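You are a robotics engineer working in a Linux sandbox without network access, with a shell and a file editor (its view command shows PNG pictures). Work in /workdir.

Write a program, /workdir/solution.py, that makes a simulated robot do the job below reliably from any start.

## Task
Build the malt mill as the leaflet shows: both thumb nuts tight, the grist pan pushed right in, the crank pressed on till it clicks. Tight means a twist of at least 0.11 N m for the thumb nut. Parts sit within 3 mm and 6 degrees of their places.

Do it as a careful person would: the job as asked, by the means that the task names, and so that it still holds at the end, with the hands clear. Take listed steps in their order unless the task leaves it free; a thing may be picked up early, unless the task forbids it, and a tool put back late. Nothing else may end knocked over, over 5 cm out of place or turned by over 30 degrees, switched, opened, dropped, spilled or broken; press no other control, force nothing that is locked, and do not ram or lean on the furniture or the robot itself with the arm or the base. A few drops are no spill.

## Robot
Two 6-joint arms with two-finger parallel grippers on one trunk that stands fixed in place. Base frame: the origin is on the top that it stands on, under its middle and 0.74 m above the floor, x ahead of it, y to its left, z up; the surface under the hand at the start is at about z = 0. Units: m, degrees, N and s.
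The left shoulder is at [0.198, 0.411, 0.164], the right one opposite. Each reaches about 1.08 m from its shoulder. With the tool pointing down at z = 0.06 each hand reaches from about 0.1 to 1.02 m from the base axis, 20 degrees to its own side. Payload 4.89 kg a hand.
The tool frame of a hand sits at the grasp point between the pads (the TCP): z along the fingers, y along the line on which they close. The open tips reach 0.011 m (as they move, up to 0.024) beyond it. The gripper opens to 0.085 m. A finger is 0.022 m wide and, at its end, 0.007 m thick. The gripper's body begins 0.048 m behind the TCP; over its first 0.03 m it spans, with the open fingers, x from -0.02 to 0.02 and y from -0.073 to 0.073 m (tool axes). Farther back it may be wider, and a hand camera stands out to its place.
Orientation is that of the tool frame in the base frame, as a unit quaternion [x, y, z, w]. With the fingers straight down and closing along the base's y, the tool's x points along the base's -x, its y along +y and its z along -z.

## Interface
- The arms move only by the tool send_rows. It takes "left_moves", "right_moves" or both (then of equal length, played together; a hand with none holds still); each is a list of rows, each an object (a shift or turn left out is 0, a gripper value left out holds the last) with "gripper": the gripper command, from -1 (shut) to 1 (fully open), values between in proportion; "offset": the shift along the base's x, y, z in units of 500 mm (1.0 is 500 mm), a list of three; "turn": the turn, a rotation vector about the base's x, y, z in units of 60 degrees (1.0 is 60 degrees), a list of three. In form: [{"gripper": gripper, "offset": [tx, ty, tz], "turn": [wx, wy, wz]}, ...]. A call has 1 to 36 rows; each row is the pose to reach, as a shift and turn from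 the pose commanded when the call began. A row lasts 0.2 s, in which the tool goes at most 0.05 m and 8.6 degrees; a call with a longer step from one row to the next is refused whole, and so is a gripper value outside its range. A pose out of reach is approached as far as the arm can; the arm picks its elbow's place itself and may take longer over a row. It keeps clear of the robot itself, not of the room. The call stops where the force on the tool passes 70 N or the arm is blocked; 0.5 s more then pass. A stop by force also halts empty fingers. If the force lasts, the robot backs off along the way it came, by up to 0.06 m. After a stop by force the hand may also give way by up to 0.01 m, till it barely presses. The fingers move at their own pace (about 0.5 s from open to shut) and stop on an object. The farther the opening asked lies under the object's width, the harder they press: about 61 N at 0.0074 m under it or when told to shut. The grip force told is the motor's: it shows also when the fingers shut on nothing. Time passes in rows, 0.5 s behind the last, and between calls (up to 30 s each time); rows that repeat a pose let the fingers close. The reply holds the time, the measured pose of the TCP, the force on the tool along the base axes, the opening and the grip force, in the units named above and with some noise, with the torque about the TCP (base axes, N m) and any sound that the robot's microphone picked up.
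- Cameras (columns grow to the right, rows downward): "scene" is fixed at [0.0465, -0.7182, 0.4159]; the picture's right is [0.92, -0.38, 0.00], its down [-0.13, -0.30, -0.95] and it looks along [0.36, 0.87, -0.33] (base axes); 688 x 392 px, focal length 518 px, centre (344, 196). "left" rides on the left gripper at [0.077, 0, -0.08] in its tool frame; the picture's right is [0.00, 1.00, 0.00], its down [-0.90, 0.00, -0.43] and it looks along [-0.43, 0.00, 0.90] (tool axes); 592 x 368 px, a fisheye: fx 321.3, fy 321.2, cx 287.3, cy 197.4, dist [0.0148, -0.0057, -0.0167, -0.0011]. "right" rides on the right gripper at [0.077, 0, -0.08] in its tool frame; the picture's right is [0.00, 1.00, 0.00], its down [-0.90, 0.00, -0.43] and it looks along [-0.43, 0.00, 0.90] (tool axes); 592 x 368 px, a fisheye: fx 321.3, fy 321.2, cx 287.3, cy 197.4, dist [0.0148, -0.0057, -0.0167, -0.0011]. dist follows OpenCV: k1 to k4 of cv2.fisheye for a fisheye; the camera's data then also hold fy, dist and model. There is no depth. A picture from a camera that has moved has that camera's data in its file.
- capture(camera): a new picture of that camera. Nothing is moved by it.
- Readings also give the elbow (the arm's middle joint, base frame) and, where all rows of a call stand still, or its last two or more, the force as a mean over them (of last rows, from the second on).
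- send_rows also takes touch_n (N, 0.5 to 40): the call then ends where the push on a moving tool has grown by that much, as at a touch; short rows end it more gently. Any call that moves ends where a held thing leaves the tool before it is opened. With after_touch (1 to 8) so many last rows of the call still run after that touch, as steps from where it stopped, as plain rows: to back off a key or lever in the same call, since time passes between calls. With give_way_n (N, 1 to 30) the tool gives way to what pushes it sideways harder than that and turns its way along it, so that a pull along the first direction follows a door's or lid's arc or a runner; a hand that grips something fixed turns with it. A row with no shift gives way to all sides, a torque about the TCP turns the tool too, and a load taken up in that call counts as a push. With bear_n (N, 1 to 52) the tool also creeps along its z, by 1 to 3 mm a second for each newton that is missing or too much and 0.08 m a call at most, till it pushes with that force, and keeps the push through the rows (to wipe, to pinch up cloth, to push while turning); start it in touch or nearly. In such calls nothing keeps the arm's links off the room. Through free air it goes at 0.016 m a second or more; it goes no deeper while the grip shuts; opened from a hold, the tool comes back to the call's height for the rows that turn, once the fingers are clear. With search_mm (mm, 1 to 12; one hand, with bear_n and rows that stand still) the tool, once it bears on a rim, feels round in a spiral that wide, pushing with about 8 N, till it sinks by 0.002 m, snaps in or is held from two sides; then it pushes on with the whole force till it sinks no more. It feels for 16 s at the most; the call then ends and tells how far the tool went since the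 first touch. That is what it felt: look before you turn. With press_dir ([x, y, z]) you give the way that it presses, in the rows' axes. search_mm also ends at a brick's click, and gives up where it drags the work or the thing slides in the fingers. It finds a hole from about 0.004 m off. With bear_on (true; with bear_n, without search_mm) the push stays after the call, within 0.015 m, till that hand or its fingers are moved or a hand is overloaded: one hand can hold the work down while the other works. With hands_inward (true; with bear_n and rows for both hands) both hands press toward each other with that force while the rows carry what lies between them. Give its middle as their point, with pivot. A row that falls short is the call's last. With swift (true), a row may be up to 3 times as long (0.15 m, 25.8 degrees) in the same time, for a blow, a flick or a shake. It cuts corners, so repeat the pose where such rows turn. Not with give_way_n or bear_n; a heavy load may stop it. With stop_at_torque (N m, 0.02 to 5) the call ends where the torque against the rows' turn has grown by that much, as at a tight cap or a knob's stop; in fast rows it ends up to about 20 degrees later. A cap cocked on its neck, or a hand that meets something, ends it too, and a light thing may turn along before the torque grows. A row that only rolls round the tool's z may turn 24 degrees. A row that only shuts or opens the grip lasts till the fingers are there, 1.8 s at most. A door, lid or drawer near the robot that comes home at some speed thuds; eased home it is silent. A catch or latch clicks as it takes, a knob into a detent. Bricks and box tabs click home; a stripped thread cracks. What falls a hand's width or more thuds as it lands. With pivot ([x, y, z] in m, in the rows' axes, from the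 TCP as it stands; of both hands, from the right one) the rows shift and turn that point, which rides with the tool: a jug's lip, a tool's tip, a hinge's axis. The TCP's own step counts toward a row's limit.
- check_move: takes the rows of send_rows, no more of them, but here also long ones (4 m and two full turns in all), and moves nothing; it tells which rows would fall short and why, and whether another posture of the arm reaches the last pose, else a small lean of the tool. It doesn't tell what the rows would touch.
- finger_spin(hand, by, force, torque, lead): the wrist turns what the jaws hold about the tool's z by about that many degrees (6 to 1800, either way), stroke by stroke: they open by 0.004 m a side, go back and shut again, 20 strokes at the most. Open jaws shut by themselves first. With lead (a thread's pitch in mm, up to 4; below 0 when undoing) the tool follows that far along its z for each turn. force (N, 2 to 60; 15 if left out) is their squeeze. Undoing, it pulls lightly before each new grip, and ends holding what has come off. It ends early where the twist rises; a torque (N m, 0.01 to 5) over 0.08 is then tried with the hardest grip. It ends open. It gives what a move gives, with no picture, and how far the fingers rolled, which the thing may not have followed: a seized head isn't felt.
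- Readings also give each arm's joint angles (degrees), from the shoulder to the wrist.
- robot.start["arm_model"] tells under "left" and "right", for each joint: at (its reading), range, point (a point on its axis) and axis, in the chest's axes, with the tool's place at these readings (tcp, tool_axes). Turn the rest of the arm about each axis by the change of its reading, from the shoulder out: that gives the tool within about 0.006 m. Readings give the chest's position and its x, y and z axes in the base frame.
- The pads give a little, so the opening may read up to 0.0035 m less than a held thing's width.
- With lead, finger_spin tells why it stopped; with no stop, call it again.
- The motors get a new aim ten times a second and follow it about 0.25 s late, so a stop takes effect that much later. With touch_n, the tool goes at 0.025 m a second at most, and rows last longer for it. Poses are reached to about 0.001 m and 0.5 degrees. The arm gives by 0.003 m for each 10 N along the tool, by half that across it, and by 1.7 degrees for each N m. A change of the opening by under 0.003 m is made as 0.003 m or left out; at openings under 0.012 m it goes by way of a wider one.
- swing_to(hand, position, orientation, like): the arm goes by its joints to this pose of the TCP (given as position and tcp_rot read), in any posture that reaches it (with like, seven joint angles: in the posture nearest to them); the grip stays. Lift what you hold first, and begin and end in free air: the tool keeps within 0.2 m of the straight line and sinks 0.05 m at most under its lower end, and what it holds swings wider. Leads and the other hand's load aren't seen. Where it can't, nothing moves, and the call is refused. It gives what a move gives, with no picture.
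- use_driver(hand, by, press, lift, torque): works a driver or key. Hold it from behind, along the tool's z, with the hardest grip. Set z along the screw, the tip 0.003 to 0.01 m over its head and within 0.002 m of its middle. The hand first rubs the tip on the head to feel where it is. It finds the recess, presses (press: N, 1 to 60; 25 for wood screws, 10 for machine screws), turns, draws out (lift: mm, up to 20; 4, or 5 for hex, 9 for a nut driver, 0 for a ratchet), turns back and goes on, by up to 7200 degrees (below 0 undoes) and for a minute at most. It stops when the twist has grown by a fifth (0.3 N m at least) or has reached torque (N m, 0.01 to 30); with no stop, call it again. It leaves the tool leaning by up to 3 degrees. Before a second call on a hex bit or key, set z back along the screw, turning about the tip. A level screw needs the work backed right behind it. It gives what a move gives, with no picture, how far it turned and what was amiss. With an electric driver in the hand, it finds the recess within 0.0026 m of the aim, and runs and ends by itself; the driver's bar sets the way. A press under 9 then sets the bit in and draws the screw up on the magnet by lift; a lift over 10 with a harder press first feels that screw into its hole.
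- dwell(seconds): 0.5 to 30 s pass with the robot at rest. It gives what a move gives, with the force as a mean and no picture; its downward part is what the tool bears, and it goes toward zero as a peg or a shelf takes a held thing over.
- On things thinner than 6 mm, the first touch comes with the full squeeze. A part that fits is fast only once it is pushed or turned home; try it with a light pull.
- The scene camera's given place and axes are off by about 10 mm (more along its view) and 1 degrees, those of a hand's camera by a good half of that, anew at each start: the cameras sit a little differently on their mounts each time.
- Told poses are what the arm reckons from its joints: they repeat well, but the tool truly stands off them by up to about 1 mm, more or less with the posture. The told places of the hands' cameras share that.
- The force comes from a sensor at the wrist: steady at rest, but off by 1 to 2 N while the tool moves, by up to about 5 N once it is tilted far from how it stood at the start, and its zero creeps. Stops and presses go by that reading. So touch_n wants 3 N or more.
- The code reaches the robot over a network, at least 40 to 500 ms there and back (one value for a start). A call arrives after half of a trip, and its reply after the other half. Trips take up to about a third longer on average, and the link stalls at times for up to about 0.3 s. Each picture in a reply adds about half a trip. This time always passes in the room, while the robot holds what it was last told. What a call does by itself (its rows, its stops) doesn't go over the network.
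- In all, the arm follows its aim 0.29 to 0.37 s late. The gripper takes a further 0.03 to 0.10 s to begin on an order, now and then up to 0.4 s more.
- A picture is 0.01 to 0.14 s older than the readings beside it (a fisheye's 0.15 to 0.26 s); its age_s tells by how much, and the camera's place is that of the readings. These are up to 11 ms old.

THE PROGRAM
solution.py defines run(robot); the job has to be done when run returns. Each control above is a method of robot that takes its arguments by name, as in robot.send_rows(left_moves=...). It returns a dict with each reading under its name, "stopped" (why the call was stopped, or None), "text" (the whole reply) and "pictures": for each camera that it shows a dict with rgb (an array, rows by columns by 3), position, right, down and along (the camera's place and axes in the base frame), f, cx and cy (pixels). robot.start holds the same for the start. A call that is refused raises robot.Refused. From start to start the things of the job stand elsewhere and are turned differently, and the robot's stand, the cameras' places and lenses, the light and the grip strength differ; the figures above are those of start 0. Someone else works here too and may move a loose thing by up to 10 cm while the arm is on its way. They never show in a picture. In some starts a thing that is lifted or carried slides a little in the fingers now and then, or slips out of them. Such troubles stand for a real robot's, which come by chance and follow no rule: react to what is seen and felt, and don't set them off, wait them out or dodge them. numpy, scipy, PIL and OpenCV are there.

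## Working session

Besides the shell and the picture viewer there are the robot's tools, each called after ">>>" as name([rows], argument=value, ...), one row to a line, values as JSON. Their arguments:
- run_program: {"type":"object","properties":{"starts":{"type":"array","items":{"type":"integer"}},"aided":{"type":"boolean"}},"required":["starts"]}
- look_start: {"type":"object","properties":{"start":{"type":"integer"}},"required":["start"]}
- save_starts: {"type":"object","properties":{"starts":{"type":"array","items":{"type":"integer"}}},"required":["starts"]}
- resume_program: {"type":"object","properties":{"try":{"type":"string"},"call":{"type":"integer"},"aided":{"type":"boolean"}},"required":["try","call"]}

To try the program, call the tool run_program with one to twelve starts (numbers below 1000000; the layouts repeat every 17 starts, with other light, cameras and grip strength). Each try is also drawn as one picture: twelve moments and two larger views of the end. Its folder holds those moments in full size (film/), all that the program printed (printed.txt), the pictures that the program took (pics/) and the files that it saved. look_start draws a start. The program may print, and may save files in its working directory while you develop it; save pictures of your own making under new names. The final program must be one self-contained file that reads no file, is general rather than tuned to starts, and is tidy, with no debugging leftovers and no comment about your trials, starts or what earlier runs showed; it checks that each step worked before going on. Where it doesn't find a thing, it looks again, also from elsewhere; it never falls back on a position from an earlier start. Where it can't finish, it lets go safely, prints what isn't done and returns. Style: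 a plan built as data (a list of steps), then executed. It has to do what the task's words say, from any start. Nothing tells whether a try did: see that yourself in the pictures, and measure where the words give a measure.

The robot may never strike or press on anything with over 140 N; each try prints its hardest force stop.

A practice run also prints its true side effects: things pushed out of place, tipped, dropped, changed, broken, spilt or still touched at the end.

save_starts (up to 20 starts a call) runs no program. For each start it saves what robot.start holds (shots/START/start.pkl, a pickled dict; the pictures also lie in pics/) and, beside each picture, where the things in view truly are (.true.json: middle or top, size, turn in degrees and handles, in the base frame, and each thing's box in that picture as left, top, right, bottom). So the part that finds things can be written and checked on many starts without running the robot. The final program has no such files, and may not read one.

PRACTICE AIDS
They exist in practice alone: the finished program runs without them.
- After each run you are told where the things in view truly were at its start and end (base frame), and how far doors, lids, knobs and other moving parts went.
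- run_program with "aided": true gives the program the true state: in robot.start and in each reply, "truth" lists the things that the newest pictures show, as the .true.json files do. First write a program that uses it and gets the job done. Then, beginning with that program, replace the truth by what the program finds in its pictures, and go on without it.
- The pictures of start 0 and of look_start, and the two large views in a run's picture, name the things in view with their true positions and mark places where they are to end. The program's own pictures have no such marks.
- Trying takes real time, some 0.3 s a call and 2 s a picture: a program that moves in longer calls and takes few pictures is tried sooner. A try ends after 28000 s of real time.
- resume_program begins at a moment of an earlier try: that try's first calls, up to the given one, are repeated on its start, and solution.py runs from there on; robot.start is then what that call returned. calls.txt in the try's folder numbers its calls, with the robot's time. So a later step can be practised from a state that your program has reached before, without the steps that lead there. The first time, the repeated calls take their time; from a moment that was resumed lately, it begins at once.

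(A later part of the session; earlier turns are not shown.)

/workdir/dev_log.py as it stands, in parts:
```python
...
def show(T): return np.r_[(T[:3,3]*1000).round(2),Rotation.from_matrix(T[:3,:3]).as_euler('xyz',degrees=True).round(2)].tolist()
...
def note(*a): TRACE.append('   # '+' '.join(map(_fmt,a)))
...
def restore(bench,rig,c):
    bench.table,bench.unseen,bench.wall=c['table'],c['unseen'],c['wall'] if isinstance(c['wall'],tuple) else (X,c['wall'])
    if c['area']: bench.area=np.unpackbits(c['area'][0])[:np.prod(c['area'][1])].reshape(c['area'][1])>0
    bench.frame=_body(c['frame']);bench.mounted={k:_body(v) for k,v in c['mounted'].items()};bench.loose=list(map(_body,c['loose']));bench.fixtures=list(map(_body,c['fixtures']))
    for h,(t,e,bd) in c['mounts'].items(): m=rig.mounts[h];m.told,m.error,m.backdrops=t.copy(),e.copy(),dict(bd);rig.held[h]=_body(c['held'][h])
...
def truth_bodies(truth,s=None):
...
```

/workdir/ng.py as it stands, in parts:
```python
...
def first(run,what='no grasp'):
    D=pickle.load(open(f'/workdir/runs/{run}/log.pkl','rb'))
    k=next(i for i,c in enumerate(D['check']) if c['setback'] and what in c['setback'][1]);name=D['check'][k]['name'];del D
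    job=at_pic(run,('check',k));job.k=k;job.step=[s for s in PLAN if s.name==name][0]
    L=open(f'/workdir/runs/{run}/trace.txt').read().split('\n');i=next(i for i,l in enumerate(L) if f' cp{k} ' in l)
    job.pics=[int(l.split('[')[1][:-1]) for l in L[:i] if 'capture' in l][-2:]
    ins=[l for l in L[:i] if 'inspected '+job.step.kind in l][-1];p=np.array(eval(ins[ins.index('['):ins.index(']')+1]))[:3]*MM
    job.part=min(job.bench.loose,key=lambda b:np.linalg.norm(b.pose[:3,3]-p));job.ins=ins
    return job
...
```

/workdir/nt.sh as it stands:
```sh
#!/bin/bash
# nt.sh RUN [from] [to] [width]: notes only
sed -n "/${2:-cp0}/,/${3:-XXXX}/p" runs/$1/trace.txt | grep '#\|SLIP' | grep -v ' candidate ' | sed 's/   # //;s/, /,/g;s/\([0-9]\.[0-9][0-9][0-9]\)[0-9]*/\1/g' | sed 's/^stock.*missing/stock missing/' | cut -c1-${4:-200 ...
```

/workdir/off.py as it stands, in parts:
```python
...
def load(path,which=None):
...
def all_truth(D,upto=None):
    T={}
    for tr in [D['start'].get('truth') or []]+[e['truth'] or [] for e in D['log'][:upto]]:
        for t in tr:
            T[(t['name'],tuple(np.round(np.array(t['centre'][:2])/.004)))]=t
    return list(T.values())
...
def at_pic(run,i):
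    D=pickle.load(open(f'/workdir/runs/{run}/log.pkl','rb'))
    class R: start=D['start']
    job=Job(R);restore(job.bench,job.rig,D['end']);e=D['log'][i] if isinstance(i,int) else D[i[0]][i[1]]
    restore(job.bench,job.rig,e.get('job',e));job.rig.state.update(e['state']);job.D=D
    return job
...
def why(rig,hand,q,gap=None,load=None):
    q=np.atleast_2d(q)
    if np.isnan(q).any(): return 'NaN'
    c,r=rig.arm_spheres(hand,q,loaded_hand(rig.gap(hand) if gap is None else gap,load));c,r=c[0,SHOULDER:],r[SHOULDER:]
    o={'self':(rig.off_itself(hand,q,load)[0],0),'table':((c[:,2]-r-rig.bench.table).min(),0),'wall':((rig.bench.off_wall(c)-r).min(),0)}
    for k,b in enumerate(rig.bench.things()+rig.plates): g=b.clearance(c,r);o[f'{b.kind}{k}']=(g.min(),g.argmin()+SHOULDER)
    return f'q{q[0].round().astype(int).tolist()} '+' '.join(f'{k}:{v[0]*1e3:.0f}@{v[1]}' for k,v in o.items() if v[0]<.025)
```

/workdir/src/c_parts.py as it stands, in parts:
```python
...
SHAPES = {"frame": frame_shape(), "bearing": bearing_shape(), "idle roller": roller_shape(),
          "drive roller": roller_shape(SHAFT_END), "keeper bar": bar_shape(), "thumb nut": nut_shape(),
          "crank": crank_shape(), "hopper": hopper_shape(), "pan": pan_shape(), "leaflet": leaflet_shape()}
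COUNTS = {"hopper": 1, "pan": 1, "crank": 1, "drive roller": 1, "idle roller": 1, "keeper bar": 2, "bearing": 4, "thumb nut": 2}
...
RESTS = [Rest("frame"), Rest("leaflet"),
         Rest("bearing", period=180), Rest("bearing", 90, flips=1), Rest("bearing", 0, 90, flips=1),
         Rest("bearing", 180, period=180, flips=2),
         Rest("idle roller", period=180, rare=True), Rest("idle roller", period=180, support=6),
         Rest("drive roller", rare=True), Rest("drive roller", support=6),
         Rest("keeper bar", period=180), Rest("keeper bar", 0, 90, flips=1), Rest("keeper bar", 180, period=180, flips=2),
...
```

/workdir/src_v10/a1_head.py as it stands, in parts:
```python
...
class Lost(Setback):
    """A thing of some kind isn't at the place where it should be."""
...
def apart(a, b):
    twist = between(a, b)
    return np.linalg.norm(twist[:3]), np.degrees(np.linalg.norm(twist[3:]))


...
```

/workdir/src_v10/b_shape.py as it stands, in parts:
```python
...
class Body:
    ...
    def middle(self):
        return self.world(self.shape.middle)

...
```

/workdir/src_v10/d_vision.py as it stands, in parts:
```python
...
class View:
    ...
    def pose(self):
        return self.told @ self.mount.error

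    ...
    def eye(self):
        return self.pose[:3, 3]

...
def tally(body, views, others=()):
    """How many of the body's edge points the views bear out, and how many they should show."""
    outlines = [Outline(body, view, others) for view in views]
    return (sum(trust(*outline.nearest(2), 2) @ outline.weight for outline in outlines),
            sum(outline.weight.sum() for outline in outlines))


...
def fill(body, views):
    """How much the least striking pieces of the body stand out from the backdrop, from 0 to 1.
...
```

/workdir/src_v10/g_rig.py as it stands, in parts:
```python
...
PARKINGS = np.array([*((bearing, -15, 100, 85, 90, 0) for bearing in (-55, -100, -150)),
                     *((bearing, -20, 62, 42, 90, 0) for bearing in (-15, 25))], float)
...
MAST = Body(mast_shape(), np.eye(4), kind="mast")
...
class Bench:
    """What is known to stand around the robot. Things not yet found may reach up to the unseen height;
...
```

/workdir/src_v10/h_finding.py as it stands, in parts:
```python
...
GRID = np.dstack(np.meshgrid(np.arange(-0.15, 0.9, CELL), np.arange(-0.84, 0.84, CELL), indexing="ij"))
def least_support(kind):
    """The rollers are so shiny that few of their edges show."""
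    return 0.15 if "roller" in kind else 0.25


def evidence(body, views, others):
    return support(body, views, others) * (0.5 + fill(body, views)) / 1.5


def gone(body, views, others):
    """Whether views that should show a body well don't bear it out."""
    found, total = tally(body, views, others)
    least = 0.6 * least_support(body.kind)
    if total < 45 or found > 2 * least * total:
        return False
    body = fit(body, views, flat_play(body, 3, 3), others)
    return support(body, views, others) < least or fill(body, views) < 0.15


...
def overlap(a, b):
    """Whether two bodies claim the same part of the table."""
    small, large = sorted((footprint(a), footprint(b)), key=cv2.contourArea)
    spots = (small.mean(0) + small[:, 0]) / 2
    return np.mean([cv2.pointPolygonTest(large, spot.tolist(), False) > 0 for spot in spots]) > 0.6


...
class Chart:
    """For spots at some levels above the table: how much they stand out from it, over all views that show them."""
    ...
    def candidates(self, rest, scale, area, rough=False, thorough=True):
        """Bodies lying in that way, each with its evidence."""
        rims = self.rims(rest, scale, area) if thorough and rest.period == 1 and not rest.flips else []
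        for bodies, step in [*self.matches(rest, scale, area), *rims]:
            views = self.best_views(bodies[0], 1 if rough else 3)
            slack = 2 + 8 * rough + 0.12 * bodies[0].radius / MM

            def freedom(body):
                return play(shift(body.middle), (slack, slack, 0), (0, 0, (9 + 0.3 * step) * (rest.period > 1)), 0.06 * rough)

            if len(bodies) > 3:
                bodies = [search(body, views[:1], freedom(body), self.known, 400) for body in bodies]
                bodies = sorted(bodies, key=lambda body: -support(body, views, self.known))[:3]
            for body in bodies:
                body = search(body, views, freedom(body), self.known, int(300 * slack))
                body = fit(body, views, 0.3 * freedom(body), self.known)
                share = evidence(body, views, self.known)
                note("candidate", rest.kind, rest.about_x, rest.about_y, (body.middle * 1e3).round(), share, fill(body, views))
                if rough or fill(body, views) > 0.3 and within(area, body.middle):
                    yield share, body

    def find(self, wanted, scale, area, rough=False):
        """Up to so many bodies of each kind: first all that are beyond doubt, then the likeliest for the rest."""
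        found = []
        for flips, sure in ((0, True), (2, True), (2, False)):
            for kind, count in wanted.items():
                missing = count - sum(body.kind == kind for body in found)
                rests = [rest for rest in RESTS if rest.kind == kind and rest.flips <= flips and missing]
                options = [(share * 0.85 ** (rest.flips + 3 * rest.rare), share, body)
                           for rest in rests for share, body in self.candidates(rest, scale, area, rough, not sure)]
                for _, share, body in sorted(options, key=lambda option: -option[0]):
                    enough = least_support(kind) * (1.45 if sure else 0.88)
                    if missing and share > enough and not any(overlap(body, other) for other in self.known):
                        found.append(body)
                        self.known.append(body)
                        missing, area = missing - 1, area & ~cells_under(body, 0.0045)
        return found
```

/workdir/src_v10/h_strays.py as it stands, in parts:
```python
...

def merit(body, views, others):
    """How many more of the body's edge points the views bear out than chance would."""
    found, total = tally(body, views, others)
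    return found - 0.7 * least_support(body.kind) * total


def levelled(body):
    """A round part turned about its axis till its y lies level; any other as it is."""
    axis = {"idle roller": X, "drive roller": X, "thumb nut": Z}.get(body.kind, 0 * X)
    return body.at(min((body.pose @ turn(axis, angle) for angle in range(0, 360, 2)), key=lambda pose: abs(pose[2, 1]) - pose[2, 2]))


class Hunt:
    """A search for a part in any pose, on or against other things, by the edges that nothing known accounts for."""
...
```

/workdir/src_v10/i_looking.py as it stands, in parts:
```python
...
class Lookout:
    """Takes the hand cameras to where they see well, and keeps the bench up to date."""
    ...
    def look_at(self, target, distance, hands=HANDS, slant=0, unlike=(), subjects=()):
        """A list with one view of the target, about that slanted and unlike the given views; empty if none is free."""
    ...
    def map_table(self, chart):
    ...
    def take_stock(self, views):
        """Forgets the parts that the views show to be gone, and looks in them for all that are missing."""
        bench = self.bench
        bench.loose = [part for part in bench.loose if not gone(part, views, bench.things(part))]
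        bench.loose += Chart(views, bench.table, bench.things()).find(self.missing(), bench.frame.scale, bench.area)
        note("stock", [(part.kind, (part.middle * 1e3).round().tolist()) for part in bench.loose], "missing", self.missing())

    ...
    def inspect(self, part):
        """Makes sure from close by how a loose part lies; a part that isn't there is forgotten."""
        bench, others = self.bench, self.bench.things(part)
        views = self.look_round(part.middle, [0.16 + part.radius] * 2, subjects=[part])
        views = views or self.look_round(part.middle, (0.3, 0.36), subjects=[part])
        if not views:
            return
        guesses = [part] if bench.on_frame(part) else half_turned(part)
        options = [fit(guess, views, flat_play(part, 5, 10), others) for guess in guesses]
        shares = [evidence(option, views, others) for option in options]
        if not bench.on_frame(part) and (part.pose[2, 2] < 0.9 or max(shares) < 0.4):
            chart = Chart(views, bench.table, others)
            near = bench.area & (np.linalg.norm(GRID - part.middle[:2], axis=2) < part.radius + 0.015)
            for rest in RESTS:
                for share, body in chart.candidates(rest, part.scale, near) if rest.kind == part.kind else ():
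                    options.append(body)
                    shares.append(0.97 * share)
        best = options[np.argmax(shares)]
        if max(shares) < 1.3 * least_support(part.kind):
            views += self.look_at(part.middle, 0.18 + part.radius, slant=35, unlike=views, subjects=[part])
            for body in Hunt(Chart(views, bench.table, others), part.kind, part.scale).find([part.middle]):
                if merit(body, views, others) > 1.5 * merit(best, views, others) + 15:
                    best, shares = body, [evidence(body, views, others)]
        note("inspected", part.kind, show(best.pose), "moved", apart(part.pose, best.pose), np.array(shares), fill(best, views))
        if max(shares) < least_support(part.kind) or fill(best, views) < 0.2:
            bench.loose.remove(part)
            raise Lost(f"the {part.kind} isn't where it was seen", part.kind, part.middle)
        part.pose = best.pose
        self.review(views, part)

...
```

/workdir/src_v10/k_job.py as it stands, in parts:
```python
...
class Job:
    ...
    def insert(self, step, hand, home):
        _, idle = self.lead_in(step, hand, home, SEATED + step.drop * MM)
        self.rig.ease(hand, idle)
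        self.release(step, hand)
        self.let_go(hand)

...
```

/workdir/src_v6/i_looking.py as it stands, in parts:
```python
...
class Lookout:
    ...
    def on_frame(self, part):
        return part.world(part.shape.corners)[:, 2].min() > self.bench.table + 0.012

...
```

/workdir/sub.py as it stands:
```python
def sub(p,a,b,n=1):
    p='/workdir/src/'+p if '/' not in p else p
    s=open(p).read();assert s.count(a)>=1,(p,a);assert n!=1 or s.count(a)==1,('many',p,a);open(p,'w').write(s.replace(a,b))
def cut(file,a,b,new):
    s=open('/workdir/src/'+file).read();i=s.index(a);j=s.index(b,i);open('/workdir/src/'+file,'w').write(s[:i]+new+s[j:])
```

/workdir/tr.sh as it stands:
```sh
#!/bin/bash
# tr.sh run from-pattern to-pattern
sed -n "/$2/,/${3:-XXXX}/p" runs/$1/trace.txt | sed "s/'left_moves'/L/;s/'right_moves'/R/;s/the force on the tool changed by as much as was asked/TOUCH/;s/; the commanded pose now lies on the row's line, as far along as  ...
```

```bash
cd /workdir && cat > e_.py <<'EOF'
from sub import sub, cut
cut('h_strays.py','def merit(','def levelled','')
sub('h_finding.py','''def gone(body''','''def merit(body, views, others):
    """How many more of the body's edge points the views bear out than chance would."""
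    found, total = tally(body, views, others)
    return found - 0.7 * least_support(body.kind) * total


def gone(body''')
sub('h_finding.py','''                options = [(share * 0.85 ** (rest.flips + 3 * rest.rare), share, body)
                           for rest in rests for share, body in self.candidates(rest, scale, area, rough, not sure)]
                for _, share, body in sorted(options, key=lambda option: -option[0]):
                    enough = least_support(kind) * (1.45 if sure else 0.88)
                    if missing and share > enough and not any(overlap(body, other) for other in self.known):
''','''                enough = least_support(kind) * (1.45 if sure else 0.88)
                options = [(worth * 0.85 ** (rest.flips + 3 * rest.rare), body) for rest in rests
                           for share, worth, body in self.candidates(rest, scale, area, rough, not sure) if share > enough]
                for _, body in sorted(options, key=lambda option: -option[0]):
                    if missing and not any(overlap(body, other) for other in self.known):
''')
sub('h_finding.py','each with its evidence."""','each with its evidence and its merit."""')
sub('h_finding.py','yield share, body','yield share, merit(body, views, self.known) * (0.5 + fill(body, views)), body')
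cut('i_looking.py','        shares = [evidence(option','        part.pose = best.pose','''        if not bench.on_frame(part) and (part.pose[2, 2] < 0.9 or max(evidence(body, views, others) for body in options) < 0.4):
            chart = Chart(views, bench.table, others)
            near = bench.area & (np.linalg.norm(GRID - part.middle[:2], axis=2) < part.radius + 0.015)
            options += [body for rest in RESTS if rest.kind == part.kind for *_, body in chart.candidates(rest, part.scale, near)]
        best = max(options, key=lambda body: merit(body, views, others) * (0.5 + fill(body, views)))
        share = evidence(best, views, others)
        if share < 1.3 * least_support(part.kind):
            views += self.look_at(part.middle, 0.18 + part.radius, slant=35, unlike=views, subjects=[part])
            for body in Hunt(Chart(views, bench.table, others), part.kind, part.scale).find([part.middle]):
                if merit(body, views, others) > 1.5 * merit(best, views, others) + 15:
                    best, share = body, evidence(body, views, others)
        note("inspected", part.kind, show(best.pose), "moved", apart(part.pose, best.pose), share, np.sort([merit(body, views, others) for body in options])[::-1][:4].round(), fill(best, views))
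        if share < least_support(part.kind) or fill(best, views) < 0.2:
            bench.loose.remove(part)
            raise Lost(f"the {part.kind} isn't where it was seen", part.kind, part.middle)
''')
EOF
python3 e_.py; grep -n "candidates(" src/*; cat stock.py | head -30
```

```text
src/h_finding.py:154:    def candidates(self, rest, scale, area, rough=False, thorough=True):
src/h_finding.py:184:                           for share, worth, body in self.candidates(rest, scale, area, rough, not sure) if share > enough]
src/i_looking.py:226:            options += [body for rest in RESTS if rest.kind == part.kind for *_, body in chart.candidates(rest, part.scale, near)]
from off import *
for run in sys.argv[1:]:
    D=pickle.load(open(f'/workdir/runs/{run}/log.pkl','rb'))
    k=int(run.split('start')[1])%17
    n=sum(e['tag']=='finding the parts' for e in D['log'])
    TB=truth_bodies(all_truth(D,n))
    c=D['check'][1]
    print(run,'pics',n,'wall',c['wall'],'table',round(c['table']*1e3,2))
    est=[body_of(c['frame'])]+[body_of(x) for x in c['loose']]+[body_of(x) for x in c['fixtures'][1:2]]
    for b in TB:
        m=[e for e in est if e.kind==b.kind and np.linalg.norm(e.middle-b.middle)<.03]
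        print('  ',b.kind,(b.middle*1e3).round(1),[((e.middle-b.middle)*1e3).round(1).tolist()+[round(apart(e.pose,b.pose)[1],1),round(e.scale/b.scale,3)] for e in m])
    print('  extra',[(e.kind,(e.middle*1e3).round()) for e in est if not any(e.kind==b.kind and np.linalg.norm(e.middle-b.middle)<.03 for b in TB)])
```

```bash
cd /workdir && cat > e_.py <<'EOF'
from sub import sub, cut
cut('h_finding.py','                options = [(worth','                        found.append(body)','''                options = sorted(((worth * 0.85 ** (rest.flips + 3 * rest.rare), share, body) for rest in rests
                                  for share, worth, body in self.candidates(rest, scale, area, rough, not sure)),
                                 key=lambda option: -option[0])
                for rank, (_, share, body) in enumerate(options):
                    rivals = self.known + [better for *_, better in options[:rank]]
                    if missing and share > enough and not any(overlap(body, rival) for rival in rivals):
''')
EOF
python3 e_.py; cat > restock.py <<'EOF'
# restock.py RUN.. : replays the two finds of the survey on logged pictures, prints what differs from the truth
import sys;sys.path.insert(0,'/workdir')
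from off import *
for run in sys.argv[1:]:
    t0=time.time();L=open(f'/workdir/runs/{run}/trace.txt').read().split('\n')
    def upto(w): i=next(i for i,l in enumerate(L) if w in l);return sum(' capture ' in l for l in L[:i])
    a,b_,c=upto('# tall'),upto('# calibrated right'),upto('# stock')
    D,rig,V=load(run,[*range(a),*range(b_,c)]);V=[v for v in V if v];bench=rig.bench;restore(bench,rig,D['check'][1])
    TB=truth_bodies(all_truth(D,c));del D
    bench.loose=[];bench.fixtures=bench.fixtures[:2];Lookout(rig).take_stock(V)
    def same(e,b): return e.kind==b.kind and np.linalg.norm((e.middle-b.middle)[:2])<.005 and (e.pose[2,2]>.9 or e.kind=='crank')
    out=['MISS '+b.kind for b in TB if b.kind in COUNTS and not any(same(e,b) for e in bench.loose)]+[f'FALSE {e.kind} {show(e.pose)}' for e in bench.loose if not any(same(e,b) for b in TB)]
    out+=['TURNED '+e.kind for e in bench.loose for b in TB if same(e,b) and e.kind in('pan','drive roller') and apart(e.pose,b.pose)[1]>20]+['LOW '+e.kind for e in bench.loose if 'roller' in e.kind and e.middle[2]<bench.table+.018]
    D,rig,V=load(run,range(a));V=[v for v in V if v];del D
    for m in rig.mounts.values(): m.error=np.eye(4)
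    bench=rig.bench=Bench();chart=Chart(V,bench.table,[MAST]);Lookout(rig).map_table(chart)
    tall=chart.find({"frame":1,"leaflet":1,"hopper":1},1.0,bench.area,True)
    print(run,out,[(e.kind,round(min(np.linalg.norm((e.middle-b.middle)[:2]) for b in TB if b.kind==e.kind)*1e3)) for e in tall],f'{time.time()-t0:.0f}s',flush=True);TRACE.clear()
EOF
R=$(ls runs | grep -E '^(033|035|036|037|038|040)' | sort -t t -k3 -n -u); echo $R | wc -w; A=$(echo $R | tr ' ' '\n' | awk 'NR%2'); B=$(echo $R | tr ' ' '\n' | awk 'NR%2==0'); (OMP_NUM_THREADS=1 python3 restock.py $A > /tmp/ra.txt 2>&1 & OMP_NUM_THREADS=1 python3 restock.py $B > /tmp/rb.txt 2>&1; wait); cat /tmp/ra.txt /tmp/rb.txt | sed "s/'//g"
```

```text
36
Still running in the background as job /tmp/bash_jobs.1000/506b226e9b3b (pid 9349).
```

```bash
cd /workdir && ./tr.sh 040_start53 "== drive roller" "== left keeper" 170 | tail -32; echo; ./tr.sh 040_start57 "== right keeper bar" "SETBACK" 170 | head -24
```

```text
239 capture left [86]
   # inspected drive roller [367.94,-360.28,14.12,0.0,0.0,179.92] moved [0.001,0.083] [0.24,0.15,0.145,0.233,0.145,0.136,0.14,0.067,0.082,0.103,0.094,0.175,0.108,0.07,0.0
   # transfer drive roller left drive roller 2.848 tilt 0.0 31.0 
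240 t606.4  {L: 6} [366.9,-360.4,139.7] F[0.1,-0.6,0.0] gap45.2 g0.1
241 capture left [87]
242 t609.6  {L: 5,touch_n: 9} [366.2,-360.1,84.2] F[0.4,-0.8,0.9] gap45.2 g0.0
243 capture left [88]
   # seen [0.16,-0.27,0.0,0.0,0.0,-0.24] 0.244 0.9940000176429749
244 t612.7  {L: 10,touch_n: 7} [366.4,-360.3,34.8] F[0.1,-0.5,0.9] gap45.2 g0.0
245 t613.8  {L: 1} [366.4,-360.3,34.8] F[0.2,0.0,1.1] gap28.8 g64.3
246 capture left [89]
   # held [-0.2,-0.15,-0.35,-0.08,0.34,-0.16] 0.263 gap 28.8 29.313
247 t616.0  {L: 5,touch_n: 13} [366.3,-360.2,64.4] F[0.5,-0.7,-5.9] gap28.8 g63.9
248 t624.1  {L: 35} [487.8,137.9,172.0] F[-0.2,-1.4,-5.6] gap28.8 g63.7
249 capture left [90]
   # load [-0.06,-0.04,0.09,0.02,-0.17,-0.11] 0.317 0.32 
   # frame [-0.37,0.36,-0.35,0.0,0.0,0.09] 0.293
250 t626.1  {L: 4,touch_n: 9} [488.9,139.0,148.6] F[-0.3,-1.4,-5.6] gap28.8 g63.6
251 capture left [91]
   # load [-0.01,-0.09,0.02,0.04,-0.04,-0.14] 0.329 0.332 
   # frame [-0.56,-0.36,-0.04,0.0,0.0,0.17] 0.259
252 t627.5  {L: 2,touch_n: 9} [488.8,138.1,142.0] F[-0.3,-1.4,-4.7] gap28.8 g63.9
253 t630.6  {L: 14,touch_n: 5} [489.1,138.1,118.0] F[-0.6,-1.5,-4.8] gap28.8 g63.8 {row 12 (left): "TOUCH"}
   # off [-0.14,0.29,6.1]
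   # off [-0.14,0.29,6.1]
254 t631.7  {L: 1} [489.4,138.3,118.7] F[0.0,-1.3,1.8] gap33.2 g0.0
255 t633.5  {L: 6} [489.8,156.2,147.5] F[-0.6,-1.9,-0.2] gap33.6 g0.0
256 capture left [92]
   # frame [-0.24,-0.1,0.03,0.0,0.0,0.09] 0.312
   # seated drive roller 1 [-0.26,0.68,0.24,-0.0,0.25,-0.34] [-0.95,1.44,-0.43,5.94,0.65,0.56] [0.414,0.541]
   # checked  
   # == left keeper bar cp9 call 256 real 550

   # == right keeper bar cp10 call 268 real 575
269 t719.2  {L: 20} [-202.1,726.4,366.5] F[0.2,0.2,0.2] gap32.7 g0.0
270 t722.3  {R: 11} [305.8,301.0,132.8] F[-0.2,-0.4,0.4] gap19.5 g0.2
271 capture right [95]
272 t726.7  {R: 15} [305.8,299.6,131.5] F[-0.4,-0.2,0.3] gap19.5 g0.0
273 capture right [96]
   # inspected keeper bar [305.62,299.94,-7.77,0.0,0.0,-61.3] moved [0.001,179.999] [0.596,0.596] 0.9760000109672546
   # transfer keeper bar right right keeper bar 1.381 tilt 0.0 0.0 
274 t732.8  {R: 19} [305.4,300.0,132.6] F[0.1,0.4,0.5] gap32.0 g0.3
275 capture right [97]
276 t736.4  {R: 5,touch_n: 9} [305.6,299.9,79.8] F[0.0,0.2,0.7] gap31.7 g0.0
277 capture right [98]
   # seen [0.44,0.09,0.0,0.0,0.0,0.09] 0.691 0.9950000047683716
278 t739.7  {R: 9,touch_n: 7} [305.8,299.6,30.7] F[0.3,0.3,0.6] gap32.0 g0.1
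279 t741.0  {R: 1} [305.8,299.6,30.6] F[0.1,0.3,0.6] gap0.0 g76.1
280 t742.3  {R: 1} [305.8,299.6,30.6] F[0.1,0.7,0.6] gap32.0 g0.0
281 t744.4  {R: 6} [305.6,299.5,80.3] F[0.5,-0.1,-0.2] gap32.0 g0.2
   # SETBACK the fingers didnt close on the keeper bar as they should
   # == right keeper bar cp11 call 281 real 593
282 t746.4  {R: 5} [306.7,300.3,132.2] F[0.3,0.8,0.4] gap32.0 g0.2
283 capture right [99]
284 t750.9  {R: 15} [345.1,325.2,132.8] F[1.1,1.0,1.1] gap32.0 g0.0
285 capture right [100]
286 t757.4  {R: 22} [355.8,296.0,133.7] F[1.2,0.7,0.3] gap32.0 g0.1
```

```bash
cd /workdir && ./nt.sh 040_start53 "== drive roller" "== left keeper" 130 | head -14; grep "calibrated" runs/040_start53/trace.txt | sed 's/.*\] \[\([0-9.,]*\)\]$/\1/'; for r in runs/03[3578]* runs/040*; do echo -n "${r#runs/}:"; grep "# frame " $r/trace.txt | awk '{print $NF}' | sort -n | awk '{a[NR]=$1} END{printf "%s/%s/%s  ", a[1],a[3],a[int(NR/2)]}'; done | sed 's/_start/_/g'
```

```text
== drive roller cp7 call 202 real 435
inspected drive roller [389.95,-128.08,20.14,0.0,0.0,-67.69] moved [0.001,0.682] [0.228,0.06,0.063,0.069,0.087,0.137,0.083] 0.989
transfer drive roller right drive roller 2.969 tilt 0.0 31.0 
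seen [-0.18,-1.03,0.0,0.0,0.0,0.13] 0.222 0.990
held [-0.2,-0.12,0.14,-0.12,0.36,0.01] 0.17 gap 29.3 29.313
load [0.16,-0.11,-0.31,0.04,-0.27,0.05] 0.306 0.308 
frame [0.12,-0.04,0.35,0.0,0.0,-0.23] 0.247
SETBACK the frame seems to have been moved
== drive roller cp8 call 218 real 463
load [-1.98,0.1,7.4,-0.03,-3.01,-0.52] 0.23 0.258 
frame [-0.16,-0.67,2.47,0.0,0.0,-0.14] 0.33
inspected drive roller [367.94,-360.28,14.12,0.0,0.0,179.92] moved [0.001,0.083] [0.24,0.15,0.145,0.233,0.145,0.136,0.14,0.067,0.0
transfer drive roller left drive roller 2.848 tilt 0.0 31.0 
seen [0.16,-0.27,0.0,0.0,0.0,-0.24] 0.244 0.994
0.416,0.392
0.38,0.364
033_10:0.353/0.389/0.485  033_14:0.46/0.488/0.545  033_2:0.346/0.352/0.475  033_6:0.363/0.381/0.488  033_8:0.379/0.387/0.474  033_9:0.341/0.391/0.484  035_11:0.427/0.438/0.554  035_12:0.231/0.409/0.485  035_13:0.424/0.474/0.539  035_15:0.349/0.378/0.471  035_16:0.34/0.399/0.531  035_5:0.405/0.432/0.494  037_37:0.366/0.443/0.537  037_38:0.282/0.291/0.396  037_39:0.489/0.501/0.556  037_40:0.397/0.427/0.51  037_41:0.181/0.411/0.471  037_42:0.396/0.433/0.519  037_43:0.431/0.455/0.557  037_44:0.397/0.44/0.543  038_39:0.419/0.441/0.544  038_41:0.39/0.41/0.485  038_45:0.506/0.512/0.513  038_46:0.458/0.466/0.532  038_47:0.318/0.428/0.515  038_48:0.433/0.443/0.522  038_49:0.337/0.378/0.528  038_50:0.278/0.351/0.511  040_53:0.247/0.28/0.381  040_56:0.306/0.367/0.446  040_57:0.385/0.463/0.548  040_60:0.412/0.442/0.508  
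```

```bash
cd /workdir && sed -n '1,/^class Outline/p' src/d_vision.py
```

```text
# ---------------------------------------------------------------- seeing

BLURS, DIRECTIONS = (2.0, 0.8), 8
TONE_SPREAD = np.array([0.15, 0.025, 0.035])
PLATE_MIDDLE, PLATE_HALF = np.array([0.06, 0.42]), np.array([0.101, 0.096])


def off_plate(points):
    """How far points lie beside the nearer of the arms' foot plates; below zero on it."""
    return (abs(np.stack([points[..., 0], abs(points[..., 1])], -1) - PLATE_MIDDLE) - PLATE_HALF).max(-1)


class View:
    """A picture of a hand camera. Its mount holds the camera's calibration, shared by all its views."""

    def __init__(self, picture, mount):
        self.image = cv2.GaussianBlur(np.asarray(picture["rgb"], np.float32), (0, 0), 0.6)
        self.told = shift(picture["position"])
        axes = np.c_[picture["right"], picture["down"], picture["along"]]
        self.told[:3, :3] = Rotation.from_matrix(axes).as_matrix()
        self.focal = np.array([picture["f"], picture.get("fy", picture["f"])])
        self.centre = np.array([picture["cx"], picture["cy"]])
        self.dist = picture.get("dist", np.zeros(4))
        self.mount = mount
        self.blockers = []
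        self.robot_depth = np.full(self.image.shape[:2], np.inf, np.float32)

    @property
    def pose(self):
        return self.told @ self.mount.error

    def project(self, points):
        p = apply(inv(self.pose), points)
        r = np.hypot(p[..., 0], p[..., 1]) + 1e-12
        angle = np.arctan2(r, p[..., 2])
        square, k = np.minimum(angle * angle, 1.7), self.dist
        bent = angle * (1 + square * (k[0] + square * (k[1] + square * (k[2] + square * k[3]))))
        return p[..., :2] * (bent / r)[..., None] * self.focal + self.centre

    @property
    def eye(self):
        return self.pose[:3, 3]

    @property
    def tool(self):
        return self.told @ inv(self.mount.told)

    def cover(self, spheres):
        """Notes where parts of the robot, given as spheres, stand in the picture."""
        sight = spheres[:, :3] - self.eye
        distance = np.linalg.norm(sight, axis=1)
        angle = np.arange(12)[:, None] * np.pi / 6
        for k in np.argsort(-distance):
            if sight[k] @ self.pose[:3, 2] > 0.2 * distance[k] and distance[k] > 1.3 * spheres[k, 3]:
                a = unit(np.cross(sight[k], self.pose[:3, 0]))
                b = unit(np.cross(sight[k], a))
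                rim = self.project(spheres[k, :3] + 1.1 * spheres[k, 3] * (np.cos(angle) * a + np.sin(angle) * b))
                cv2.fillConvexPoly(self.robot_depth, rim.round().astype(np.int32), float(distance[k]))

    def shows(self, points):
        height, width = self.image.shape[:2]
        u, v = np.moveaxis(self.project(points), -1, 0)
        depth = self.robot_depth[np.clip(v, 0, height - 1).astype(int), np.clip(u, 0, width - 1).astype(int)]
        return ((u > 4) & (u < width - 5) & (v > 4) & (v < height - 5)
                & (np.hypot(u - self.centre[0], v - self.centre[1]) < self.focal[0])
                & (np.linalg.norm(points - self.eye, axis=-1) < depth))

    @cached_property
    def ridges(self):
        """Maps (blur x direction x rows x columns, 0 to 255) of how clearly an edge of that direction passes."""
        gx, gy = (cv2.Scharr(self.image, -1, *order, scale=1 / 32) for order in ((1, 0), (0, 1)))
        xx, xy, yy = (cv2.GaussianBlur((a * b).sum(2), (0, 0), 0.6) for a, b in ((gx, gx), (gx, gy), (gy, gy)))
        level = np.linalg.norm(self.image, axis=2) + 60
        maps = np.zeros((len(BLURS), DIRECTIONS, *level.shape), np.uint8)
        for k in range(DIRECTIONS):
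            c, s = np.cos(k * np.pi / DIRECTIONS), np.sin(k * np.pi / DIRECTIONS)
            across = np.maximum(c * c * xx + 2 * c * s * xy + s * s * yy, 0)
            contrast = (np.maximum(np.sqrt(across) - np.sqrt(np.maximum(xx + yy - across, 0)), 0) / level) ** 2
            ridge = (contrast / (cv2.dilate(contrast.astype(np.float32), np.ones((3, 3))) + 0.03 ** 2)).astype(np.float32)
            for b, blur in enumerate(BLURS):
                wide = cv2.GaussianBlur(ridge, (0, 0), blur) * (0.8 + 0.3 * blur)
                maps[b, k] = np.minimum(255, 255 * wide)
        return maps

    def tones(self):
        """Brightness and two colour differences of each pixel, in units of their spread on a plain surface."""
        red, green, blue = np.moveaxis(np.log(self.image + 12), -1, 0)
        return np.dstack([(red + green + blue) / 3, red - green, green - blue]) / TONE_SPREAD

    def backdrops(self):
        """For the table and for the arms' foot plates: the pixels that should show it, and those that may."""
        height, width = self.image.shape[:2]
        pixels = (np.dstack(np.meshgrid(np.arange(width), np.arange(height))) - self.centre) / self.focal
        angle = np.linalg.norm(pixels, axis=2) + 1e-9
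        sight = np.dstack([pixels * (np.sin(angle) / angle)[..., None], np.cos(angle)]) @ self.pose[:3, :3].T
        ground = self.eye[:2] + sight[..., :2] * (self.eye[2] / np.maximum(-sight[..., 2:], 1e-3))
        beside, free = off_plate(ground), np.isinf(self.robot_depth) & (angle < 1)
        return {"table": (free & (beside > 0.01) & (abs(ground - [0.3, 0]) < [0.3, 0.6]).all(2), free),
                "plate": (free & (beside < -0.01), beside < 0.012)}

    @cached_property
    def oddness(self):
        """How unlike its backdrop each pixel looks, from 0 to 1."""
        tones = self.tones()
        u, v = np.meshgrid(np.linspace(-1, 1, tones.shape[1]), np.linspace(-1, 1, tones.shape[0]))
        terms = np.dstack([np.ones_like(u), u, v, u * u, u * v, v * v])
        distance = np.full(u.shape, 1e4)
        for name, (sure, possible) in self.backdrops().items():
            if name not in self.mount.backdrops:
                continue
            off = tones - self.mount.backdrops[name]
            sample, basis = off[::3, ::3][sure[::3, ::3]], terms[::3, ::3][sure[::3, ::3]]
            shading = np.zeros((6, 3))
            for spread in ((3, 1.5, 1.5), 1, 1, 1, 1):
                weight = 1 / (1 + (((sample - basis @ shading) / spread) ** 2).sum(1, keepdims=True) / 2) ** 3
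                shading = np.linalg.solve(basis.T @ (basis * weight) + np.diag([2, 20, 20, 20, 20, 20]),
                                          basis.T @ (sample * weight))
            grain = sample - basis @ shading
            grain = grain[(grain ** 2).sum(1) < 6]
            spread = (grain.T @ grain + 10 * np.eye(3)) / (len(grain) + 10) + np.diag([0.4, 0.32, 0.29]) ** 2
            off -= terms @ shading
            unlike = ((off @ np.linalg.inv(spread)) * off).sum(2)
            distance = np.where(possible, np.minimum(distance, unlike), distance)
        return (distance ** 2 / (distance ** 2 + 22 ** 2)).astype(np.float32)

    def unhidden(self, bodies):
        """1 for the pixels that show neither the robot nor one of the bodies, else 0."""
        hidden = np.isfinite(self.robot_depth).astype(np.uint8)
        for body in [blocker for blocker, _ in self.blockers] + list(bodies):
            for points in body.shape.outlines:
                points = body.world(points)
                ahead = unit(points - self.eye) @ self.pose[:3, 2] > 0.1
                if ahead.sum() > 2:
                    cv2.fillConvexPoly(hidden, cv2.convexHull(self.project(points[ahead]).round().astype(np.int32)), 1)
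        return 1 - cv2.dilate(hidden, np.ones((5, 5))).astype(np.float32)

    def colours(self, pixels):
        pixels = pixels.astype(np.float32)
        return cv2.remap(self.image, pixels[..., 0], pixels[..., 1], cv2.INTER_CUBIC,
                         borderMode=cv2.BORDER_REPLICATE)


@dataclass
class Mount:
    """A hand camera's told place on the tool, how it truly sits against that, and the tones of its backdrops."""
    told: np.ndarray
    error: np.ndarray = field(default_factory=lambda: np.eye(4))
    backdrops: dict = field(default_factory=dict)

    def learn_backdrops(self, views):
        for name in ("table", "plate"):
            sample = np.vstack([view.tones()[view.backdrops()[name][0]][::7] for view in views])
            if len(sample) > 50:
                sample = sample[::len(sample) // 1500 + 1]
                self.backdrops[name] = sample[(cdist(sample, sample) < 1.5).sum(1).argmax()]


class Outline:
```

>>> save_starts(starts=[100,101,102,103,104,105,106,107,108,109,110,111,112,113,114,115,116,117,118,119])

```text
shots/100: start.pkl, pics/000_scene.true.json, pics/000_right.true.json, pics/000_left.true.json
shots/101: start.pkl, pics/000_scene.true.json, pics/000_right.true.json, pics/000_left.true.json
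shots/102: start.pkl, pics/000_scene.true.json, pics/000_right.true.json, pics/000_left.true.json
shots/103: start.pkl, pics/000_scene.true.json, pics/000_right.true.json, pics/000_left.true.json
shots/104: start.pkl, pics/000_scene.true.json, pics/000_right.true.json, pics/000_left.true.json
shots/105: start.pkl, pics/000_scene.true.json, pics/000_right.true.json, pics/000_left.true.json
shots/106: start.pkl, pics/000_scene.true.json, pics/000_right.true.json, pics/000_left.true.json
shots/107: start.pkl, pics/000_scene.true.json, pics/000_right.true.json, pics/000_left.true.json
shots/108: start.pkl, pics/000_scene.true.json, pics/000_right.true.json, pics/000_left.true.json
shots/109: start.pkl, pics/000_scene.true.json, pics/000_right.true.json, pics/000_left.true.json
shots/110: start.pkl, pics/000_scene.true.json, pics/000_right.true.json, pics/000_left.true.json
shots/111: start.pkl, pics/000_scene.true.json, pics/000_right.true.json, pics/000_left.true.json
shots/112: start.pkl, pics/000_scene.true.json, pics/000_right.true.json, pics/000_left.true.json
shots/113: start.pkl, pics/000_scene.true.json, pics/000_right.true.json, pics/000_left.true.json
shots/114: start.pkl, pics/000_scene.true.json, pics/000_right.true.json, pics/000_left.true.json
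shots/115: start.pkl, pics/000_scene.true.json, pics/000_right.true.json, pics/000_left.true.json
shots/116: start.pkl, pics/000_scene.true.json, pics/000_right.true.json, pics/000_left.true.json
shots/117: start.pkl, pics/000_scene.true.json, pics/000_right.true.json, pics/000_left.true.json
shots/118: start.pkl, pics/000_scene.true.json, pics/000_right.true.json, pics/000_left.true.json
shots/119: start.pkl, pics/000_scene.true.json, pics/000_right.true.json, pics/000_left.true.json
```

```bash
cat /tmp/ra.txt /tmp/rb.txt | sed "s/'//g"
```

```text
033_start2 [] [(frame, 4), (leaflet, 32), (hopper, 10)] 24s
033_start6 [] [(frame, 6), (leaflet, 6), (hopper, 5)] 54s
033_start9 [MISS bearing, FALSE bearing [432.04, -764.75, 8.73, 90.0, 0.0, -138.75]] [(frame, 1), (leaflet, 4), (hopper, 5)] 44s
035_start11 [MISS hopper] [(frame, 7), (leaflet, 9), (hopper, 6)] 21s
035_start13 [] [(frame, 7), (leaflet, 14), (hopper, 5)] 30s
035_start15 [] [(frame, 3), (leaflet, 7), (hopper, 8)] 81s
036_start17 [] [(leaflet, 4), (hopper, 8), (frame, 7)] 89s
036_start21 [] [(frame, 3), (leaflet, 6), (hopper, 6)] 23s
036_start27 [] [(frame, 5), (leaflet, 11), (hopper, 14)] 23s
037_start37 [] [(frame, 3), (leaflet, 6), (hopper, 3)] 24s
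037_start39 [] [(frame, 5), (leaflet, 26), (hopper, 4)] 54s
037_start41 [] [(frame, 8), (leaflet, 7), (hopper, 6)] 30s
037_start43 [] [(frame, 6), (leaflet, 4), (hopper, 1)] 75s
038_start45 [MISS hopper] [(frame, 4), (leaflet, 7), (hopper, 7)] 40s
038_start47 [] [(leaflet, 5), (hopper, 3), (frame, 4)] 24s
038_start49 [] [(frame, 5), (leaflet, 2), (hopper, 7)] 45s
040_start53 [] [(leaflet, 21), (hopper, 9), (frame, 5)] 70s
040_start57 [] [(frame, 13), (leaflet, 10), (hopper, 12)] 43s
035_start5 [] [(frame, 14), (leaflet, 4), (hopper, 13)] 29s
033_start8 [] [(frame, 7), (leaflet, 6), (hopper, 5)] 26s
033_start10 [] [(frame, 4), (leaflet, 9), (hopper, 3)] 32s
035_start12 [] [(frame, 5), (leaflet, 8), (hopper, 5)] 22s
033_start14 [] [(frame, 4), (hopper, 6), (leaflet, 6)] 24s
035_start16 [] [(frame, 11), (leaflet, 8), (hopper, 6)] 22s
036_start18 [] [(frame, 2), (leaflet, 6), (hopper, 1)] 64s
036_start24 [] [(frame, 3), (leaflet, 4), (hopper, 3)] 20s
036_start33 [] [(frame, 5), (leaflet, 13), (hopper, 4)] 35s
037_start38 [] [(frame, 6), (leaflet, 13), (hopper, 7)] 42s
037_start40 [] [(frame, 5), (leaflet, 3), (hopper, 6)] 22s
037_start42 [] [(frame, 7), (leaflet, 56), (hopper, 10)] 49s
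037_start44 [] [(frame, 1), (leaflet, 5), (hopper, 7)] 24s
038_start46 [] [(frame, 3), (leaflet, 9), (hopper, 4)] 24s
038_start48 [] [(frame, 10), (hopper, 2), (leaflet, 13)] 26s
038_start50 [] [(frame, 6), (leaflet, 3), (hopper, 6)] 23s
040_start56 [] [(frame, 2), (leaflet, 12), (hopper, 1)] 67s
040_start60 [MISS pan, FALSE pan [374.1, 143.5, -1.49, 0.0, 0.0, 41.54]] [(frame, 8), (leaflet, 10), (hopper, 8)] 36s
```

```bash
cd /workdir && for r in 035_start11 038_start45 033_start9 040_start60; do grep "# stock" runs/$r/trace.txt | head -2 | sed 's/.*\(\[pan[^]]*]\).*missing/\1/'; done; grep "candidate hopper" runs/035_start11/trace.txt | sed 's/[][,]//g' | awk '$9>0.2' | head -20; grep -c . /dev/null; grep -l "missing {[^}]" runs/03[3-8]*/trace.txt runs/040*/trace.txt | while read f; do echo -n "$f " | sed 's/runs.//;s/.trace.txt//'; grep -m1 "# stock" $f | sed 's/.*missing//'; done | grep -v "{}"
```

```text
[pan,[573.0,334.0,13.0] {}
[pan,[573.0,335.0,13.0] {}
[pan,[573.0,335.0,13.0] {'hopper': 1}
[pan,[381.0,135.0,20.0] {}
[pan,[381.0,135.0,20.0] {}
[pan,[367.0,152.0,19.0] {}
   # candidate hopper 0 0 202.0 581.0 42.0 0.462 0.8450000286102295
   # candidate hopper 0 0 186.0 600.0 41.0 0.21 0.9700000286102295
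   # candidate hopper 0 0 202.0 581.0 42.0 0.461 0.8450000286102295
   # candidate hopper 0 0 553.0 328.0 39.0 0.203 0.7350000143051147
   # candidate hopper 0 0 197.0 581.0 42.0 0.395 0.878000020980835
   # candidate hopper 0 0 197.0 581.0 42.0 0.396 0.878000020980835
   # candidate hopper 0 0 197.0 581.0 42.0 0.397 0.8820000290870667
   # candidate hopper 0 0 195.0 580.0 42.0 0.236 0.8709999918937683
   # candidate hopper 0 0 175.0 611.0 42.0 0.506 0.9599999785423279
   # candidate hopper 0 0 175.0 611.0 42.0 0.507 0.9599999785423279
   # candidate hopper 0 0 178.0 617.0 42.0 0.218 0.9879999756813049
0
```

```bash
cd /workdir && cat > moved.py <<'EOF'
# moved.py RUN.. : true moves of large things during the survey
import sys,pickle,glob,numpy as np
for run in sorted(sum([glob.glob(f'/workdir/runs/{a}*') for a in sys.argv[1:]],[])):
    try: D=pickle.load(open(run+'/log.pkl','rb'))
    except Exception: continue
    last={};out=[]
    for i,e in enumerate([dict(tag='finding the parts',truth=D['start']['truth'],state=D['start'])]+D['log']):
        if e['tag']!='finding the parts': break
        for t in e['truth'] or []:
            if t['name'] in('malt hopper','mill frame','grist pan','leaflet','roller cradle'):
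                c=np.array(t['centre'])
                if t['name'] in last and np.linalg.norm(c-last[t['name']])>.002: out.append((i-1,t['name'],(last[t['name']]*1e3).tolist(),(c*1e3).tolist(),e['state']['left_joint angles'][:2]))
                last[t['name']]=c
    if out: print(run[14:],out)
EOF
python3 moved.py 033 035 036 037 038 040
```

```text
035_start11 [(31, 'malt hopper', [196.0, 581.0, 42.0], [174.0, 610.0, 42.0], [-149.8, -15.0])]
038_start45 [(28, 'malt hopper', [196.0, 581.0, 42.0], [179.0, 607.0, 42.0], [-149.6, -15.0])]
```

```bash
cd /workdir && sed -n '1,75p' src/e_arm.py; cat > t1.py <<'EOF'
import sys;sys.path.insert(0,'/workdir')
from off import *
job=at_pic('035_start11',20);rig=job.rig
print([(b.kind,show(b.pose),b.scale) for b in job.bench.fixtures[1:]])
for i,e in enumerate(job.D['log'][:34]):
    h=[t for t in e['truth'] if t['name']=='malt hopper']
    print(i,e['cam'][0],np.round(e['state']['left_joint angles'][:2]).tolist(),h and (h[0]['centre'][:2],h[0]['yaw']),end=' | ')
print()
for b in range(-170,40,20): print(why(rig,'left',np.r_[b,PARKINGS[0,1:]]))
EOF
python3 t1.py
```

```text
# ---------------------------------------------------------------- the arms

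UPPER_ARM, FOREARM, WRIST_SIDE, WRIST_OUT, WRIST_DOWN = 0.425, 0.392, 0.134, 0.1, 0.242
CAMERA = shift(0.0766, 0, -0.080) @ turn(Z, 90) @ turn(X, -25.5)
OPEN = 0.085
FOOT, SHOULDER, UPPER, ELBOW, WRIST = 5, 9, 18, 21, 31  # where these links end among an arm's spheres


def tip_reach(gap):
    """How far the finger tips stand beyond the TCP at an opening."""
    return np.sqrt(0.0575 ** 2 - (gap / 2 - 0.0057) ** 2) - 0.033


def beads(a, b, radius, count):
    return np.c_[np.linspace(a, b, count), np.full(count, radius)]


def hand_spheres(gap):
    """Spheres (x, y, z, radius) that fill the gripper and its camera, in the tool frame."""
    y, tip = gap / 2, tip_reach(gap)
    knuckle = np.array([0.055 + 0.08 * gap, -0.064 - 0.27 * gap])
    side = [beads((x, y + 0.0038, tip - 0.003), (x, y + 0.0038, tip - 0.034), 0.0038, 6) for x in (-0.0078, 0, 0.0078)]
    for x in (-1, 1):
        side += [beads((0.004 * x, y + 0.009, tip - 0.030), (0.004 * x, y + 0.024, tip - 0.051), 0.008, 3),
                 beads((0.012 * x, y + 0.008, tip - 0.045), (0.012 * x, 0.014, -0.075), 0.008, 4),
                 beads((0.004 * x, y + 0.026, tip - 0.053), (0.004 * x, *knuckle), 0.009, 4)]
    side = np.vstack(side)
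    return np.vstack([side, side * [1, -1, 1, 1], beads((0, -0.025, -0.090), (0, 0.025, -0.090), 0.026, 3),
                      beads((0, 0, -0.112), (0, 0, -0.145), 0.042, 2),
                      beads((0.082, -0.005, -0.090), (0.082, 0.005, -0.090), 0.021, 2),
                      beads((0.070, 0, -0.110), (0.045, 0, -0.125), 0.016, 2),
                      beads((-0.043, 0, -0.085), (-0.043, 0, -0.105), 0.020, 2)])


# The spheres that the robot allows for its hand, whatever the opening, when it keeps clear of itself.
BULK = np.vstack([*(beads((0, side * 0.033, 0.003), (0, side * 0.05, -0.038), 0.02, 3) for side in (-1, 1)),
                  beads((0, -0.048, -0.078), (0, 0.048, -0.078), 0.028, 3), beads((0, 0, -0.112), (0, 0, -0.145), 0.045, 2),
                  beads((0.082, 0, -0.09), (-0.045, 0, -0.1), 0.028, 4)])


class Arm:
    """Kinematics of one arm. Joint vectors hold its six moving joints, in degrees."""

    def __init__(self, hand, start):
        model = start["arm_model"][hand]
        self.base = np.add(model["point"][0], start["chest position"])
        self.side = np.sign(model["axis"][0][2])
        self.limits = np.delete(np.array(model["range"]), 2, 0) + np.outer([6, 6, 4, 4, 6, 13], [1, -1])

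    def chain(self, joints):
        q = np.radians(np.atleast_2d(joints))
        bearing, pitch = self.side * q[:, 0], q[:, 1] + q[:, 2] - q[:, 3]
        out = np.c_[np.cos(bearing), np.sin(bearing), 0 * bearing]
        aside = self.side * np.cross(Z, out)

        def leaning(angle):
            return out * np.sin(angle)[:, None] + Z * np.cos(angle)[:, None]

        elbow = self.base + UPPER_ARM * leaning(q[:, 1])
        wrist = elbow + FOREARM * leaning(q[:, 1] + q[:, 2])
        centre = wrist + WRIST_SIDE * aside + WRIST_OUT * leaning(pitch + np.pi / 2)
        axes = (Rotation.from_euler("ZYX", np.c_[bearing, pitch, self.side * (np.pi / 2 - q[:, 4])])
                * Rotation.from_euler("z", -self.side * q[:, 5:])).as_matrix() @ DOWN[:3, :3]
        tool = np.tile(np.eye(4), (len(q), 1, 1))
        tool[:, :3, :3], tool[:, :3, 3] = axes, centre + WRIST_DOWN * axes[:, :, 2]
        return aside, elbow, wrist, centre, tool

    def tool(self, joints):
        return self.chain(joints)[-1]

    def solve(self, poses):
        """Joints for tool poses, elbow up and wrist outward; NaN where a pose is out of reach."""
        poses = np.reshape(poses, (-1, 4, 4))
[('leaflet', [505.32, -43.46, -5.0, 0.0, 0.0, -83.48], np.float64(0.9518495645699114)), ('hopper', [201.86, 580.84, -5.0, 0.0, 0.0, 82.46], np.float64(0.9155414447047677))]
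0 l [52.0, 53.0] ([0.196, 0.581], 83.0) | 1 l [57.0, 11.0] ([0.196, 0.581], 83.0) | 2 l [26.0, -4.0] ([0.196, 0.581], 83.0) | 3 l [23.0, 15.0] ([0.196, 0.581], 83.0) | 4 r [-55.0, -15.0] ([0.196, 0.581], 83.0) | 5 r [-100.0, -15.0] ([0.196, 0.581], 83.0) | 6 r [-100.0, -15.0] ([0.196, 0.581], 83.0) | 7 r [-100.0, -15.0] ([0.196, 0.581], 83.0) | 8 l [1.0, -30.0] ([0.196, 0.581], 83.0) | 9 l [41.0, 4.0] ([0.196, 0.581], 83.0) | 10 l [39.0, 4.0] ([0.196, 0.581], 83.0) | 11 l [6.0, -4.0] ([0.196, 0.581], 83.0) | 12 l [0.0, -14.0] ([0.196, 0.581], 83.0) | 13 l [32.0, -16.0] ([0.196, 0.581], 83.0) | 14 l [17.0, 4.0] ([0.196, 0.581], 83.0) | 15 r [-55.0, -15.0] ([0.196, 0.581], 83.0) | 16 r [-55.0, -15.0] ([0.196, 0.581], 83.0) | 17 r [-100.0, -15.0] ([0.196, 0.581], 83.0) | 18 r [-100.0, -15.0] ([0.196, 0.581], 83.0) | 19 r [-100.0, -15.0] ([0.196, 0.581], 83.0) | 20 r [-100.0, -15.0] ([0.196, 0.581], 83.0) | 21 r [-100.0, -15.0] ([0.196, 0.581], 83.0) | 22 l [60.0, 62.0] ([0.196, 0.581], 83.0) | 23 l [48.0, 51.0] ([0.196, 0.581], 83.0) | 24 l [53.0, 39.0] ([0.196, 0.581], 83.0) | 25 l [63.0, 21.0] ([0.196, 0.581], 83.0) | 26 l [42.0, 16.0] ([0.196, 0.581], 83.0) | 27 l [33.0, 37.0] ([0.196, 0.581], 83.0) | 28 r [-15.0, -20.0] ([0.196, 0.581], 83.0) | 29 r [-15.0, -20.0] ([0.196, 0.581], 83.0) | 30 r [-15.0, -20.0] ([0.196, 0.581], 83.0) | 31 r [-150.0, -15.0] ([0.174, 0.61], 63.0) | 32 r [-150.0, -15.0] ([0.174, 0.61], 63.0) | 33 r [-150.0, -15.0] ([0.174, 0.61], 63.0) | 
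q[-170, -15, 100, 85, 90, 0] 
q[-150, -15, 100, 85, 90, 0] 
q[-130, -15, 100, 85, 90, 0] 
q[-110, -15, 100, 85, 90, 0] 
q[-90, -15, 100, 85, 90, 0] 
q[-70, -15, 100, 85, 90, 0] 
q[-50, -15, 100, 85, 90, 0] 
q[-30, -15, 100, 85, 90, 0] 
q[-10, -15, 100, 85, 90, 0] 
q[10, -15, 100, 85, 90, 0] 
q[30, -15, 100, 85, 90, 0] self:23@0
```

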